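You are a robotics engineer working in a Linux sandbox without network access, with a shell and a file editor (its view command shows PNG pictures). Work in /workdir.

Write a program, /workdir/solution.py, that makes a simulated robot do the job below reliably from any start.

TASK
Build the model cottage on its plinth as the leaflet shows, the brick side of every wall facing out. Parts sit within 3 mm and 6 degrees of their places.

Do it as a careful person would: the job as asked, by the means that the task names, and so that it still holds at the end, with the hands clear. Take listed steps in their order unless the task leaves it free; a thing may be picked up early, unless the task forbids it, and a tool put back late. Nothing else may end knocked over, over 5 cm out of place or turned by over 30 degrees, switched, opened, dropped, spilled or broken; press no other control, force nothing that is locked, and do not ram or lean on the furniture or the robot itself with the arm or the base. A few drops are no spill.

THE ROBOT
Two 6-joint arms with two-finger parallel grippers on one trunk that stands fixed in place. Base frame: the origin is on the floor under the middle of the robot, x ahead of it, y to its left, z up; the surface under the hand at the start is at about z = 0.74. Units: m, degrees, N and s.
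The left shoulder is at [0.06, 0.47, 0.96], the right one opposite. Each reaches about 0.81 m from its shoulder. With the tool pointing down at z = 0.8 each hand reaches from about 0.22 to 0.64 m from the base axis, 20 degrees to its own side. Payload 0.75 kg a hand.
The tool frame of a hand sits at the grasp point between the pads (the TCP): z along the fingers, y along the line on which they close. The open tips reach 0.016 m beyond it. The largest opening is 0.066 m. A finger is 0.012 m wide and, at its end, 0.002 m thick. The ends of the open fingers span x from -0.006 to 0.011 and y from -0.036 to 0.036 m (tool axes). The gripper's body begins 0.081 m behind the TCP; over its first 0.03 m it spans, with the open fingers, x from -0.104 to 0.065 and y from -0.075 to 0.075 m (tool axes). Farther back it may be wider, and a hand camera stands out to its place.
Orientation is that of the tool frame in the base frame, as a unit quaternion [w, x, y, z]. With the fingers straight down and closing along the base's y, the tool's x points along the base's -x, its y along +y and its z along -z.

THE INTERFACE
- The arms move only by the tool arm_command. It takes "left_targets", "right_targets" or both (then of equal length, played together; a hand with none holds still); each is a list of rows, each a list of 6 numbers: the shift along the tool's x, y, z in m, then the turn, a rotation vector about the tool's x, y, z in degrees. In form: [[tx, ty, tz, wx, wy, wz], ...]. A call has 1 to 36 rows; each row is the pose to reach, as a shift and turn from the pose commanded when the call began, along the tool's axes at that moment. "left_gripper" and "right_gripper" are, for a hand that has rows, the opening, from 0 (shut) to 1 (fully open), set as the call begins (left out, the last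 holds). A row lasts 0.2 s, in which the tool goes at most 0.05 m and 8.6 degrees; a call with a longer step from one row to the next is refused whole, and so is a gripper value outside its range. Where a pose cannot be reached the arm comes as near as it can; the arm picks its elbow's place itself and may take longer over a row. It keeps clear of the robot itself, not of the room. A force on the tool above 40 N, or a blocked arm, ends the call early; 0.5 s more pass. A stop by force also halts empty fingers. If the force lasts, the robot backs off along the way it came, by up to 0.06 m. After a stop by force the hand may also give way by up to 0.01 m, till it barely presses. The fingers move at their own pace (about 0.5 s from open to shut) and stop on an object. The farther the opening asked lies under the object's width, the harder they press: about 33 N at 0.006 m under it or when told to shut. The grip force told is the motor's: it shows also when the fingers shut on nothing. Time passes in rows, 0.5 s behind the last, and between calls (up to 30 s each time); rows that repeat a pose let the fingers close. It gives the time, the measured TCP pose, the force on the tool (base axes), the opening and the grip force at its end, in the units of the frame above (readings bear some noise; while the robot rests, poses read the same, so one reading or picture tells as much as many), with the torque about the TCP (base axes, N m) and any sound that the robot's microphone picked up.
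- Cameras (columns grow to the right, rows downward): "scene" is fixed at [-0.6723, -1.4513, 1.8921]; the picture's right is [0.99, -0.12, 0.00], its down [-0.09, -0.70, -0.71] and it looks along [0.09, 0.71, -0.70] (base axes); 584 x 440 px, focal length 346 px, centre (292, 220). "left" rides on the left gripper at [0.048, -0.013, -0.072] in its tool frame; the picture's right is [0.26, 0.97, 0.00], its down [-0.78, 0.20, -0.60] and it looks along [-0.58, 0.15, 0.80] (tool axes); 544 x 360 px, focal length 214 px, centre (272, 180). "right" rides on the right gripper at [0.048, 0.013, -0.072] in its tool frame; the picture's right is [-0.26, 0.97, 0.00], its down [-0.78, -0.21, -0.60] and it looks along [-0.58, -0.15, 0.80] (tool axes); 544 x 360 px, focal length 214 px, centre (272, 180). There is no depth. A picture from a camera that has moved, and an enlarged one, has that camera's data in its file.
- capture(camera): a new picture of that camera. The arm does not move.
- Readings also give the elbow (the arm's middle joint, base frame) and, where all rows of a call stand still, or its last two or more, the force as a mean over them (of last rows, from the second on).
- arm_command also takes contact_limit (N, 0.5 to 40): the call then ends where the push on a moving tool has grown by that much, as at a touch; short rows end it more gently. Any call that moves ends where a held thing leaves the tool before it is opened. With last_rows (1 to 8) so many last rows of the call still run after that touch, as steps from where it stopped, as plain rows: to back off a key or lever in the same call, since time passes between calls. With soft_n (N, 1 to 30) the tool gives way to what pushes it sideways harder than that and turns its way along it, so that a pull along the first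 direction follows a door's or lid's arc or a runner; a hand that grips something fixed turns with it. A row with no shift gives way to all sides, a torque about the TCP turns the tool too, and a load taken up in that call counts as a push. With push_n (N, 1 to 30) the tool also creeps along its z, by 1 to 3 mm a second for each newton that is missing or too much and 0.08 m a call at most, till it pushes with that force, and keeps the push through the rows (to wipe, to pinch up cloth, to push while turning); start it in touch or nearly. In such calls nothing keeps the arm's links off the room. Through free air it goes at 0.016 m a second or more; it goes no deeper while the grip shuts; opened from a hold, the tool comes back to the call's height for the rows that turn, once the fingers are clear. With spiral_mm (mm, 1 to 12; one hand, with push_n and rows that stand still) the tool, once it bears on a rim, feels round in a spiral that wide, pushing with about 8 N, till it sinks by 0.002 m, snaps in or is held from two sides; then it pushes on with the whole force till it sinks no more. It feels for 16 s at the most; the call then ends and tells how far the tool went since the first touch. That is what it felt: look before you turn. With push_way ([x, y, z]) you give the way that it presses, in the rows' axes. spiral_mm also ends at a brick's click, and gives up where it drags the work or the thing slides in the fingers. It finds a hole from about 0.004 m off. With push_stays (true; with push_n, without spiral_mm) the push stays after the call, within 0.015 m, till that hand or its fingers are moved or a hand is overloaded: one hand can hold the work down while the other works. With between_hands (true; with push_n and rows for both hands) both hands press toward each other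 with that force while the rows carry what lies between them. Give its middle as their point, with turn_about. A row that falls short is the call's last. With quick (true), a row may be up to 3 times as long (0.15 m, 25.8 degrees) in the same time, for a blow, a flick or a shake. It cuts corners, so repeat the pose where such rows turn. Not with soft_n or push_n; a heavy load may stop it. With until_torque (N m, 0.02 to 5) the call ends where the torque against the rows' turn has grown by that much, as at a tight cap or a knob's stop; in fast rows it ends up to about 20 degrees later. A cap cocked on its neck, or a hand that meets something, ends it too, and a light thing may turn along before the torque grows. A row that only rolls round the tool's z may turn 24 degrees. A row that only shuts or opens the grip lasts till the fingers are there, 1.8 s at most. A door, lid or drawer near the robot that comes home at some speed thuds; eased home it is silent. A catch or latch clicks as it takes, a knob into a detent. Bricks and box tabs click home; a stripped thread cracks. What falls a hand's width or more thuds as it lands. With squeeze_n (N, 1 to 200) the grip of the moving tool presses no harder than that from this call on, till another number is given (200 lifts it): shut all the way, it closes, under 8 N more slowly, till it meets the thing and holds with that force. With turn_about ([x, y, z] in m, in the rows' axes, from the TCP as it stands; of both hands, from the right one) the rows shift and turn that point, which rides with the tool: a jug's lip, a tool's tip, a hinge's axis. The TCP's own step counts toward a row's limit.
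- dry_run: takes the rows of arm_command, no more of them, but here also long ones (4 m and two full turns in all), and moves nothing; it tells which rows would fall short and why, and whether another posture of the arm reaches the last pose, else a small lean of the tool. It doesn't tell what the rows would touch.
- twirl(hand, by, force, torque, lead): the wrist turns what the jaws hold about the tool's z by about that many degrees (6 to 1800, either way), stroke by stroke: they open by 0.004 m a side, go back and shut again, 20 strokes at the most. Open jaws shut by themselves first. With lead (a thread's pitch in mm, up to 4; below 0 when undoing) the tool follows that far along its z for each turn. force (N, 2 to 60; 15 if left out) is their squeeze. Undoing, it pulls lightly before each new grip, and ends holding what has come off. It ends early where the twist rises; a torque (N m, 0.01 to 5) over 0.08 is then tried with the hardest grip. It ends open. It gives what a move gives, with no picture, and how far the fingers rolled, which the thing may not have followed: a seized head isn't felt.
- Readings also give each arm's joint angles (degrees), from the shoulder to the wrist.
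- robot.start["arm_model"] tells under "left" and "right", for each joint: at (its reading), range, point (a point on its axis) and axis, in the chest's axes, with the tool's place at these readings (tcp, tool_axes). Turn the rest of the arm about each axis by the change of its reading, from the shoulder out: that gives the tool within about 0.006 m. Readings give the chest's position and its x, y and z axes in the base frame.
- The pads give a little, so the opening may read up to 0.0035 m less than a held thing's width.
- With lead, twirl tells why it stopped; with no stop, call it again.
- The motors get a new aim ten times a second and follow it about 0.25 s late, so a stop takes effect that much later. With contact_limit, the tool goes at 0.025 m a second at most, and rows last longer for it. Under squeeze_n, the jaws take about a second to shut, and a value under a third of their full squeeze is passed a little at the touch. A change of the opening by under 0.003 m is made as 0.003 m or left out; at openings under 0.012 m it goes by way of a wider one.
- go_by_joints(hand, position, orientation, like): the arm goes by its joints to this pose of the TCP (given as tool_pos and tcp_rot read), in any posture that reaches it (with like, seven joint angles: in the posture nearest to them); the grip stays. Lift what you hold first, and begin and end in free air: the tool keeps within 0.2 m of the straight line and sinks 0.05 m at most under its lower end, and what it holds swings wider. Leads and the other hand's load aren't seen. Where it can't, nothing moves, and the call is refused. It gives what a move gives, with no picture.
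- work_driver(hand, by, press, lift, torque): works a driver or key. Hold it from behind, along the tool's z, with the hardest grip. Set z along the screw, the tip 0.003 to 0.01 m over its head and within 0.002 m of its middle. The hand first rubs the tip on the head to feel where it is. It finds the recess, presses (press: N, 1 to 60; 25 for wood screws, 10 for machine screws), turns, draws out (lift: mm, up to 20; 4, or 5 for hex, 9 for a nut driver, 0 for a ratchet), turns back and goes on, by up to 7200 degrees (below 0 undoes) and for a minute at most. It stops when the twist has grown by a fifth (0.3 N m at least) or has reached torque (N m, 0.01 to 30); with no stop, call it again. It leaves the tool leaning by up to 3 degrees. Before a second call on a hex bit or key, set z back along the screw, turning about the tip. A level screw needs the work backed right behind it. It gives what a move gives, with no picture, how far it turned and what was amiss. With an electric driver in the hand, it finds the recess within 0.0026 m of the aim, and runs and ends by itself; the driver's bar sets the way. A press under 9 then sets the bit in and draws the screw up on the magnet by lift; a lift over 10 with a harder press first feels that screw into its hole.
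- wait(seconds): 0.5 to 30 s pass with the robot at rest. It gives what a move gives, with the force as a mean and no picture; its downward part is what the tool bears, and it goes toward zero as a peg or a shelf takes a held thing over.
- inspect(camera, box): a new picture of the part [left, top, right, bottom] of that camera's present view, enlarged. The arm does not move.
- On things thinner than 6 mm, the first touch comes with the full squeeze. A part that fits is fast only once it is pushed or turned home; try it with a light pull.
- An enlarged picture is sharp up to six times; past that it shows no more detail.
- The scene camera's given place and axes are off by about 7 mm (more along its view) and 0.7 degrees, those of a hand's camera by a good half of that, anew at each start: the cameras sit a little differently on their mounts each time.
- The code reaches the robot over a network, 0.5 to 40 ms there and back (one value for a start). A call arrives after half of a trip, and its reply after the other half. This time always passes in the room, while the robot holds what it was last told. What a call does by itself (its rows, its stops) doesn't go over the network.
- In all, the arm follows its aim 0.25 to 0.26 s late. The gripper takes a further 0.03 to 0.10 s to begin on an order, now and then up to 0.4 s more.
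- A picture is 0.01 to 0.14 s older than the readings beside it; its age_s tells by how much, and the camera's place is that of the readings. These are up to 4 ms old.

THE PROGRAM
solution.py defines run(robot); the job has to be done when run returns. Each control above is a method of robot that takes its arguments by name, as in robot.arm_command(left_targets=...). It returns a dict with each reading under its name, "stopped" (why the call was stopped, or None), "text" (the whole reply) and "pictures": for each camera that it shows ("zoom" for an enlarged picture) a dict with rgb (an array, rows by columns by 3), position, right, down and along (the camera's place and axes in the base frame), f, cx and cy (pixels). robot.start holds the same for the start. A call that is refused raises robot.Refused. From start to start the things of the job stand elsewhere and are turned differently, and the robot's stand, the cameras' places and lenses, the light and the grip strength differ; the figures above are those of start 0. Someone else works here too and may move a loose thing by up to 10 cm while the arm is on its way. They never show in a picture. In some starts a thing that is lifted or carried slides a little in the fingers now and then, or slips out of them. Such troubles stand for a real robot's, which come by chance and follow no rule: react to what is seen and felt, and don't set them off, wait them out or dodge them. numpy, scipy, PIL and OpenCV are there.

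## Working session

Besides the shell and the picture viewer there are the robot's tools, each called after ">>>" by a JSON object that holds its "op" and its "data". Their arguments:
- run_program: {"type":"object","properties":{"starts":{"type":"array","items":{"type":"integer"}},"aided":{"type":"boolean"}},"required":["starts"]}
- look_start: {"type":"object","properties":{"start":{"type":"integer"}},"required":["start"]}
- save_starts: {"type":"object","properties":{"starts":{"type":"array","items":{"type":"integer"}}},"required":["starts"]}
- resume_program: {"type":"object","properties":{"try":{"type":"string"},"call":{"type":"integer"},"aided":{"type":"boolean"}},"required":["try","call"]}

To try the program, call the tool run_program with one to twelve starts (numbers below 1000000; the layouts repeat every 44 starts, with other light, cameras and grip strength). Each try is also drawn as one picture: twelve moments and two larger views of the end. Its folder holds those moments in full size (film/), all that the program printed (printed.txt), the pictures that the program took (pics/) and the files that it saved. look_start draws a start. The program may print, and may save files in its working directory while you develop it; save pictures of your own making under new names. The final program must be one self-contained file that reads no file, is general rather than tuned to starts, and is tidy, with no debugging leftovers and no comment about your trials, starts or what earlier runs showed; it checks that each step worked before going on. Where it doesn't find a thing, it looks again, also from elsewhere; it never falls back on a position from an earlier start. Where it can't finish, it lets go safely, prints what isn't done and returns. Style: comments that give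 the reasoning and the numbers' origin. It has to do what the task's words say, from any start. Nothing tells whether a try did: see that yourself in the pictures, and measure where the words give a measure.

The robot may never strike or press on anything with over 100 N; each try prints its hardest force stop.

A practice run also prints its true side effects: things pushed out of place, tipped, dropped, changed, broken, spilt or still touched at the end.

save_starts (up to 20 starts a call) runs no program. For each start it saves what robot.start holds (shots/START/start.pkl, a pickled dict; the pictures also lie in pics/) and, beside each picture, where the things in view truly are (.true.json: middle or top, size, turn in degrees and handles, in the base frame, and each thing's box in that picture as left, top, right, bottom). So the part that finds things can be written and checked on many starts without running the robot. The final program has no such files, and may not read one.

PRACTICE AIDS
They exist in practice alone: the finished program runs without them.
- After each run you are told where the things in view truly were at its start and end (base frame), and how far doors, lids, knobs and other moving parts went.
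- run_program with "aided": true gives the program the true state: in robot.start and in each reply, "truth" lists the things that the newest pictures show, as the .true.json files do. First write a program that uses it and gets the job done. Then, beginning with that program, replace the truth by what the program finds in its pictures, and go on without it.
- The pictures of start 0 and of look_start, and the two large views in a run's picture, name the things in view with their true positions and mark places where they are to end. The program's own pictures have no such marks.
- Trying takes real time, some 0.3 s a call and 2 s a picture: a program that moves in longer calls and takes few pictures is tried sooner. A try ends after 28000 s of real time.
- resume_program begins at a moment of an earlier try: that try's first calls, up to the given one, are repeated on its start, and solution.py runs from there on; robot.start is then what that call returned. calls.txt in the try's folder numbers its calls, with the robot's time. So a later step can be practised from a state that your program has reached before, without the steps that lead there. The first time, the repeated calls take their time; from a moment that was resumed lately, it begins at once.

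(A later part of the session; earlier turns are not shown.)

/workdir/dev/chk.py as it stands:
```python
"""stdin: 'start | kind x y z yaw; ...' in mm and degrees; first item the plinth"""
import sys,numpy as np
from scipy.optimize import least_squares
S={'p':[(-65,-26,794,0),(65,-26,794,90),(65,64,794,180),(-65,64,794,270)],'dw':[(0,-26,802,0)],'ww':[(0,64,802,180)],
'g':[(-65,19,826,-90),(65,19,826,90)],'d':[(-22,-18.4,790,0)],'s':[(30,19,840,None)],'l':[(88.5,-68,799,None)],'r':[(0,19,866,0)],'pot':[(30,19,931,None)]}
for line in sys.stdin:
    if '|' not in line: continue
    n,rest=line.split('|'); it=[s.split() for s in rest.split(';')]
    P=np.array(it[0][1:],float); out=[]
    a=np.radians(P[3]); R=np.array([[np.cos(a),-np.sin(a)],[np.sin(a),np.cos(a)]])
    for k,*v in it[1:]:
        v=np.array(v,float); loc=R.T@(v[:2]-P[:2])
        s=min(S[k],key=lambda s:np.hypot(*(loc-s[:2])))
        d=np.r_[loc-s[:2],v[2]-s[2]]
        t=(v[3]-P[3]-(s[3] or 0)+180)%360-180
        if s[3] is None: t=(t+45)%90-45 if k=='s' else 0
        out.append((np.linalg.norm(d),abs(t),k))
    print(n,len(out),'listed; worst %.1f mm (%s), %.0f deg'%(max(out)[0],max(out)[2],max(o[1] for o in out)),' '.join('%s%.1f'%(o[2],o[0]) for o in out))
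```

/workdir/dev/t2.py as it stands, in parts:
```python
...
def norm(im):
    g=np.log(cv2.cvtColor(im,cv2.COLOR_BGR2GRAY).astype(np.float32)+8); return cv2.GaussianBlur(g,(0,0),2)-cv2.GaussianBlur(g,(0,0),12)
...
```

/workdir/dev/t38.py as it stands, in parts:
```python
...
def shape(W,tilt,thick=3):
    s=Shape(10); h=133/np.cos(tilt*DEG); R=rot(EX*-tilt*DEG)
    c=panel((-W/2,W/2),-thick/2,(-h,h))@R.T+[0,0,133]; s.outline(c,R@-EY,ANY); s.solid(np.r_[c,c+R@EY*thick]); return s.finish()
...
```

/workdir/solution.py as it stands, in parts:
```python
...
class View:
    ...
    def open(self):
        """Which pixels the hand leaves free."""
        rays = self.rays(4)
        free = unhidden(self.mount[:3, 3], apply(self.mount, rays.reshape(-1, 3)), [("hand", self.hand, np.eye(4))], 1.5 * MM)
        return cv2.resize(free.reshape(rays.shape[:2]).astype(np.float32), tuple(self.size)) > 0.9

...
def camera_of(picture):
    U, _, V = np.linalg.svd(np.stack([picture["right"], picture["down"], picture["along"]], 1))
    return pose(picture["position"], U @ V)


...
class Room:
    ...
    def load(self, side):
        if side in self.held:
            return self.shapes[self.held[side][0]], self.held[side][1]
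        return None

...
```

```bash
cd /workdir; python dev/chk.py <<'E'
1059|P 440 15 753 -90;p 503 80 795 -179;p 413 80 794 -90;p 413 -50 794 0;p 503 -50 794 90;dw 413 15 802 -90;ww 504 16 802 90;g 457 80 826 -179;g 457 -50 826 0;s 458 -14 840 -90;l 372 -73 799 -90;r 457 18 866 -90;pot 458 -12 931 -90
1025|P 405 81 753 -93;p 471 143 794 177;p 381 147 794 -93;p 375 18 794 -3;dw 378 83 802 -93;ww 468 77 802 87;g 426 145 826 177;g 420 15 826 -3;d 387 104 790 -93;s 422 50 840 -93;l 334 -3 799 -93;r 423 81 866 -93;pot 423 50 931 -92
1036|P 399 27 753 -87;p 376 -40 794 3;p 368 90 794 -87;p 466 -34 794 93;dw 372 26 802 -87;ww 462 30 802 93;g 414 94 826 -177;g 421 -37 826 2;d 379 48 790 -87;s 419 -2 840 -86;l 336 -65 799 -87;r 417 29 866 -87;pot 419 -2 931 -86
1042|P 428 9 753 -82;p 482 82 794 -173;p 410 -60 794 8;p 393 70 794 -81;p 499 -47 794 98;dw 402 4 802 -82;ww 490 17 802 98;g 438 76 826 -172;g 455 -53 826 7;d 407 28 790 -81;s 450 -19 840 -82;l 372 -88 799 -82;r 446 10 866 -82;pot 450 -19 931 -83
E
cmp solution.py runs/050_start1042/solution.py && echo same file
python - <<'E'
import glob,cv2,json,numpy as np
door=((-22,-26,785),(0,-1,0))
J=[('049_start1017',(421,64,-90),door),('049_start1017',(421,64,-90),((-65,64,794),(-.8,.6,0))),('049_start1019',(406,7,-84),door),('049_start1021',(417,102,-91),door),
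('049_start1040',(396,8,-93),((-65,19,810),(-1,0,0))),('049_start1049',(531,-93,-90),door),('050_start1059',(440,15,-90),door),
('050_start1025',(405,81,-93),((65,64,794),(.9,.3,0))),('050_start1036',(399,27,-87),((-65,64,794),(-.9,.3,0)))]
tiles=[]
for run,(x,y,a),(p,n) in J:
    a=np.radians(a); R=np.array([[np.cos(a),-np.sin(a),0],[np.sin(a),np.cos(a),0],[0,0,1]])
    p=(R@p+[x,y,0])/1000; n=R@n; c=[]
    for f in sorted(glob.glob(f'runs/{run}/pics/*_zoom.json')):
        j={k:np.array(v) for k,v in json.load(open(f)).items()}; d=p-j['position']; z=d@j['along']
        if z<.03: continue
        u=j['cx']+j['f']*(d@j['right'])/z; v=j['cy']+j['f']*(d@j['down'])/z
        if 60<u<1000 and 40<v<700 and -d@n/np.linalg.norm(d)>.5:
            im=cv2.imread(f[:-4]+'png')
            if u<im.shape[1]-60 and v<im.shape[0]-40: c.append((f.split('/')[-1][:3],im))
    for k,im in c[-2:]:
        im=np.uint8(255*(cv2.resize(im,(330,220),interpolation=cv2.INTER_AREA)/255)**.7); cv2.putText(im,f'{run[-4:]} {k}',(4,16),0,.55,(0,255,255),2); tiles.append(im)
tiles+=[tiles[0]*0]*(-len(tiles)%6)
cv2.imwrite('/tmp/hid.jpg',np.vstack([np.hstack(tiles[i:i+6]) for i in range(0,len(tiles),6)]))
E
```

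```text
1059 12 listed; worst 3.6 mm (r), 1 deg p1.4 p1.0 p1.0 p1.0 dw1.0 ww1.0 g2.0 g2.0 s1.4 l0.5 r3.6 pot3.2
1025 12 listed; worst 1.7 mm (l), 0 deg p1.4 p1.5 p0.8 dw1.2 ww1.1 g1.4 g0.6 d0.8 s0.4 l1.7 r1.4 pot0.6
1036 12 listed; worst 1.7 mm (p), 1 deg p0.8 p1.7 p0.6 dw1.1 ww1.0 g1.2 g0.4 d0.5 s0.5 l0.3 r1.4 pot0.5
1042 13 listed; worst 1.8 mm (r), 1 deg p0.4 p1.6 p0.3 p1.5 dw1.4 ww1.6 g0.2 g0.9 d0.4 s1.4 l1.0 r1.8 pot1.4
same file
```

View /tmp/hid.jpg

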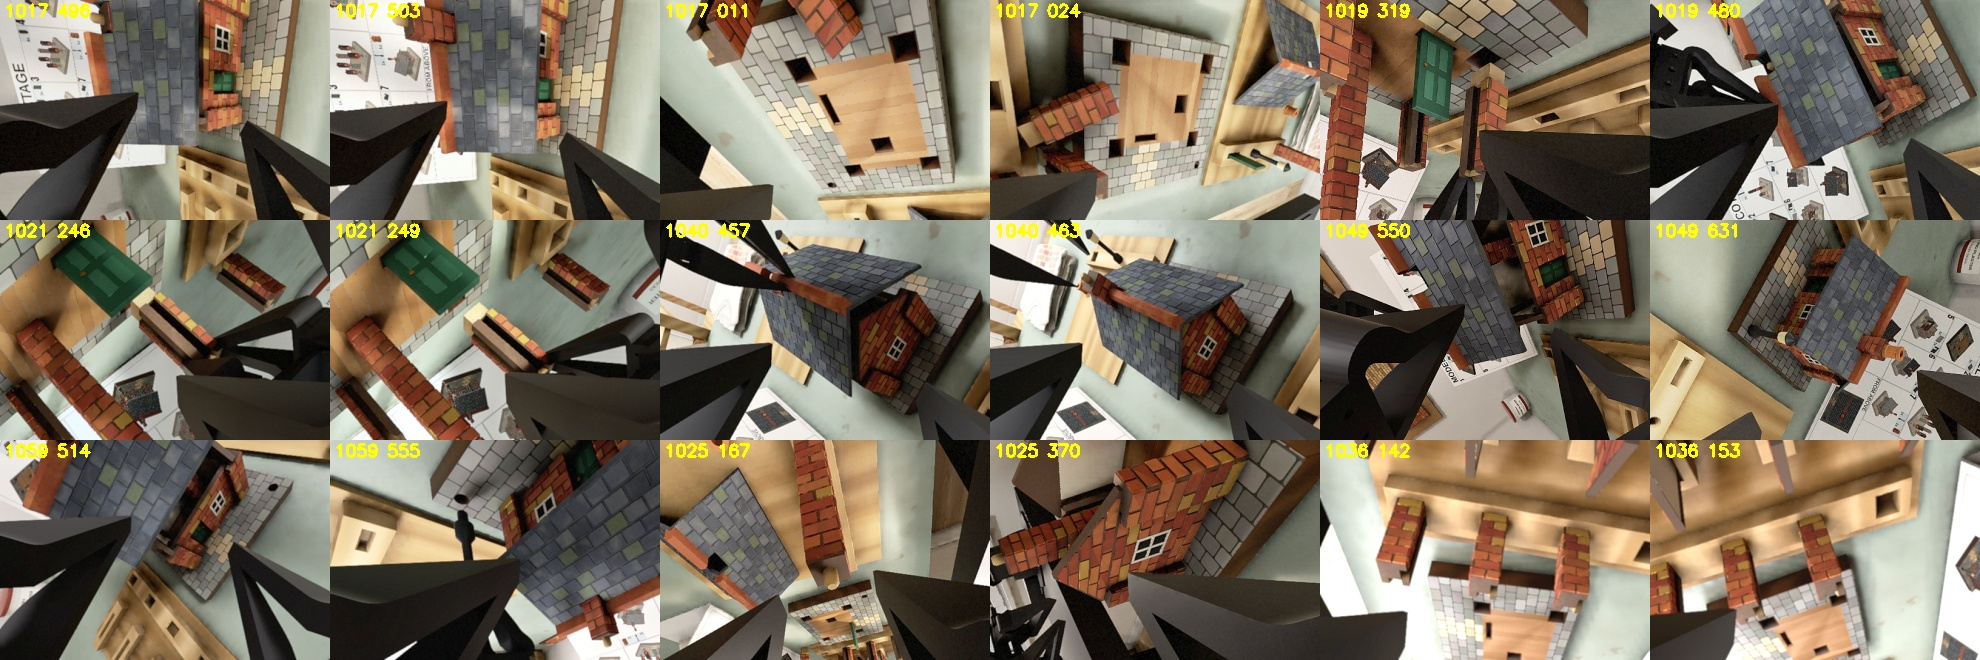

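```bash
cd /workdir; python - <<'E'
import glob,cv2,numpy as np
tiles=[]
def add(f):
    im=np.uint8(255*(cv2.resize(cv2.imread(f),(330,220),interpolation=cv2.INTER_AREA)/255)**.7); cv2.putText(im,f.split('/')[1][-4:]+' '+f.split('/')[-1][:3],(4,16),0,.55,(0,255,255),2); tiles.append(im)
for run in ('049_start1017','050_start1025','050_start1036'):
    F=sorted(glob.glob(f'runs/{run}/pics/*_zoom.png'))
    for f in [F[-30],F[-26],F[-22]]+F[-4:-1]: add(f)
F=[f for f in sorted(glob.glob('runs/049_start1044/pics/*_zoom.png')) if 105<=int(f.split('/')[-1][:3])<=215]
for f in F[:24:2]: add(f)
tiles+=[tiles[0]*0]*(-len(tiles)%6)
cv2.imwrite('/tmp/hid.jpg',np.vstack([np.hstack(tiles[i:i+6]) for i in range(0,len(tiles),6)]))
E
grep -n -A9 "^def stack_shape" solution.py
```

```text
473:def stack_shape():
474-    s = Shape(4)
475-    s.box((-10.5, 10.5), (-10.5, 10.5), (0, 153))
476-    s.patch(level((-10.3, 10.3), (-10.3, 10.3), 153), EZ, "mortar")
477-    for turn in QUARTERS:
478-        add_courses(s, (-10.3, 10.3), -10.3, 17, turn)
479-    add_tenon(s, 16)
480-    s.turned((153, 161.5), (3.8, 3.8), "tenon", rims=(0,))
481-    s.turned((161.5, 163), (3.8, 2.4), "tenon", rims=(1,))
482-    return s.finish()
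```

View /tmp/hid.jpg

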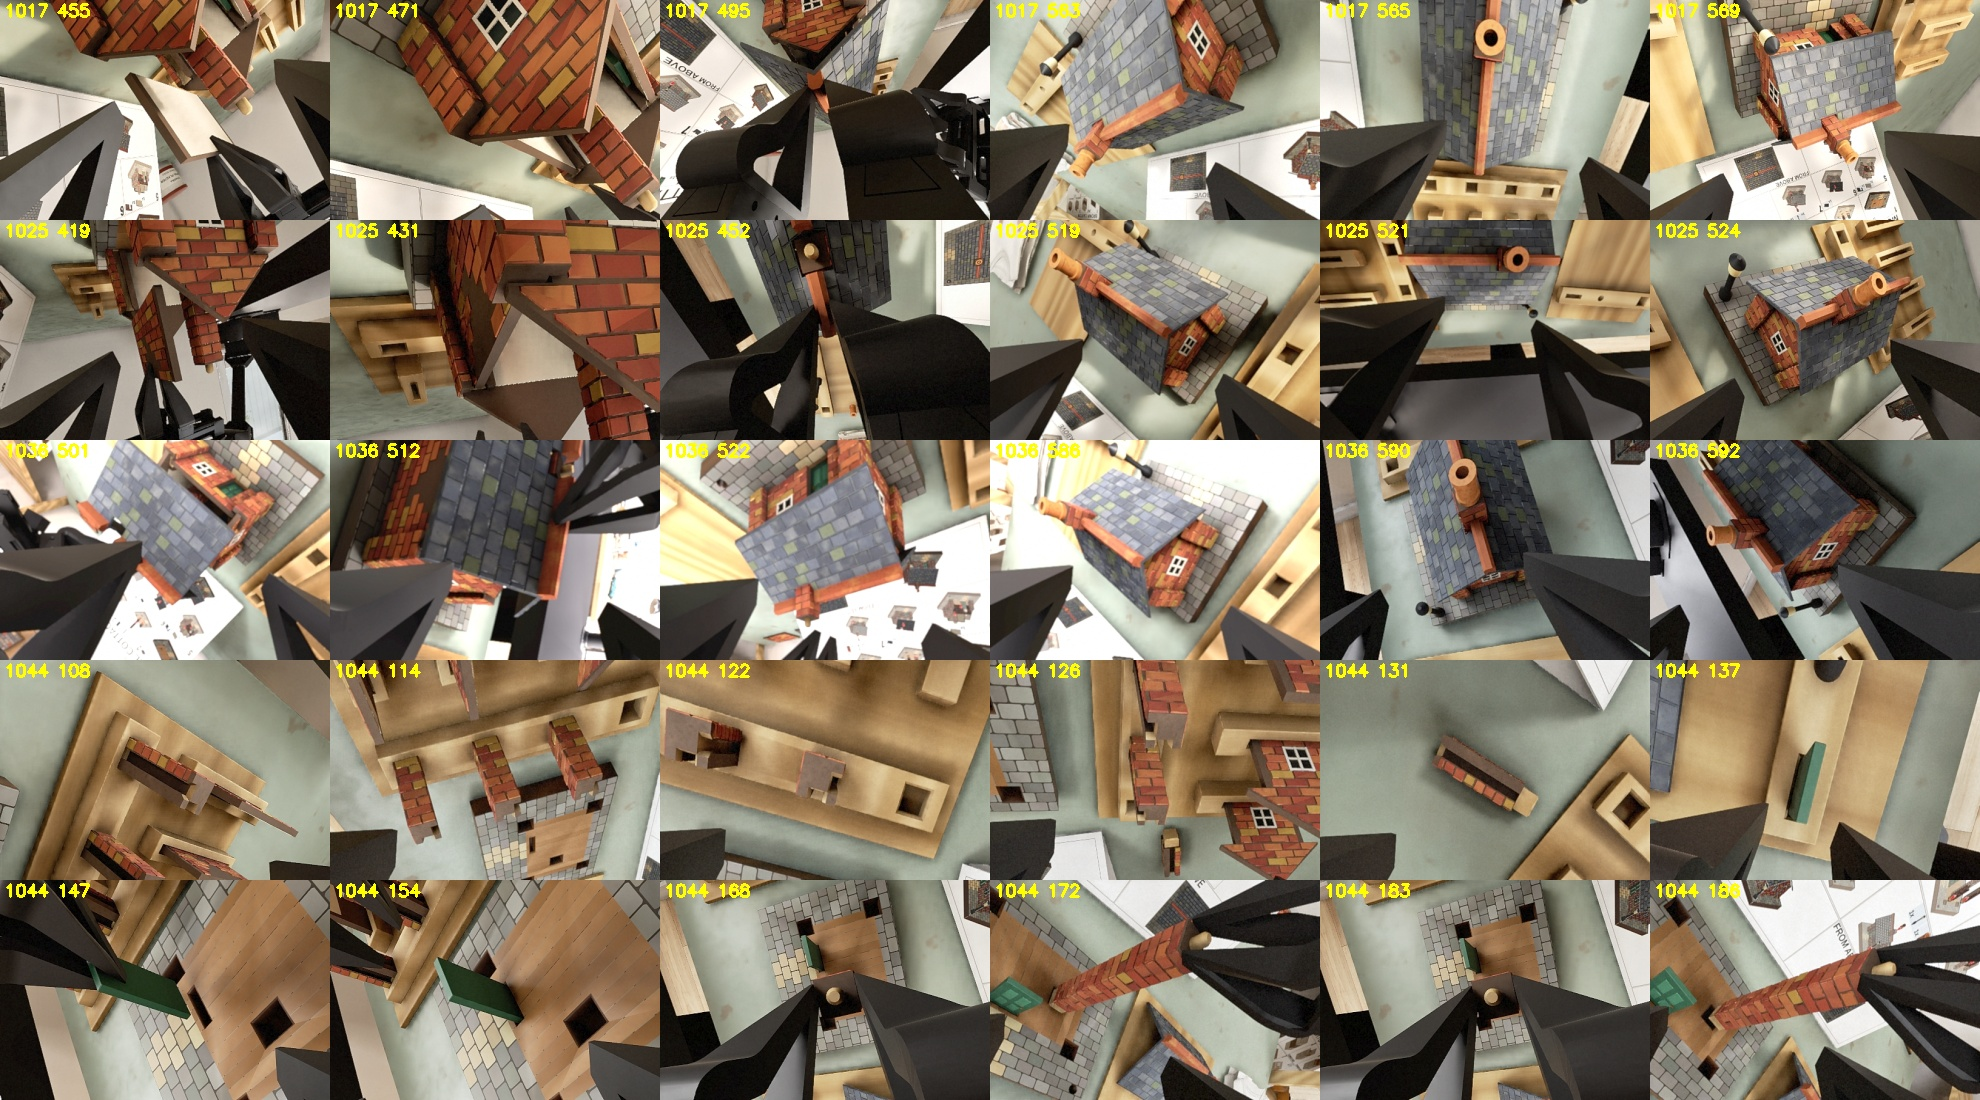

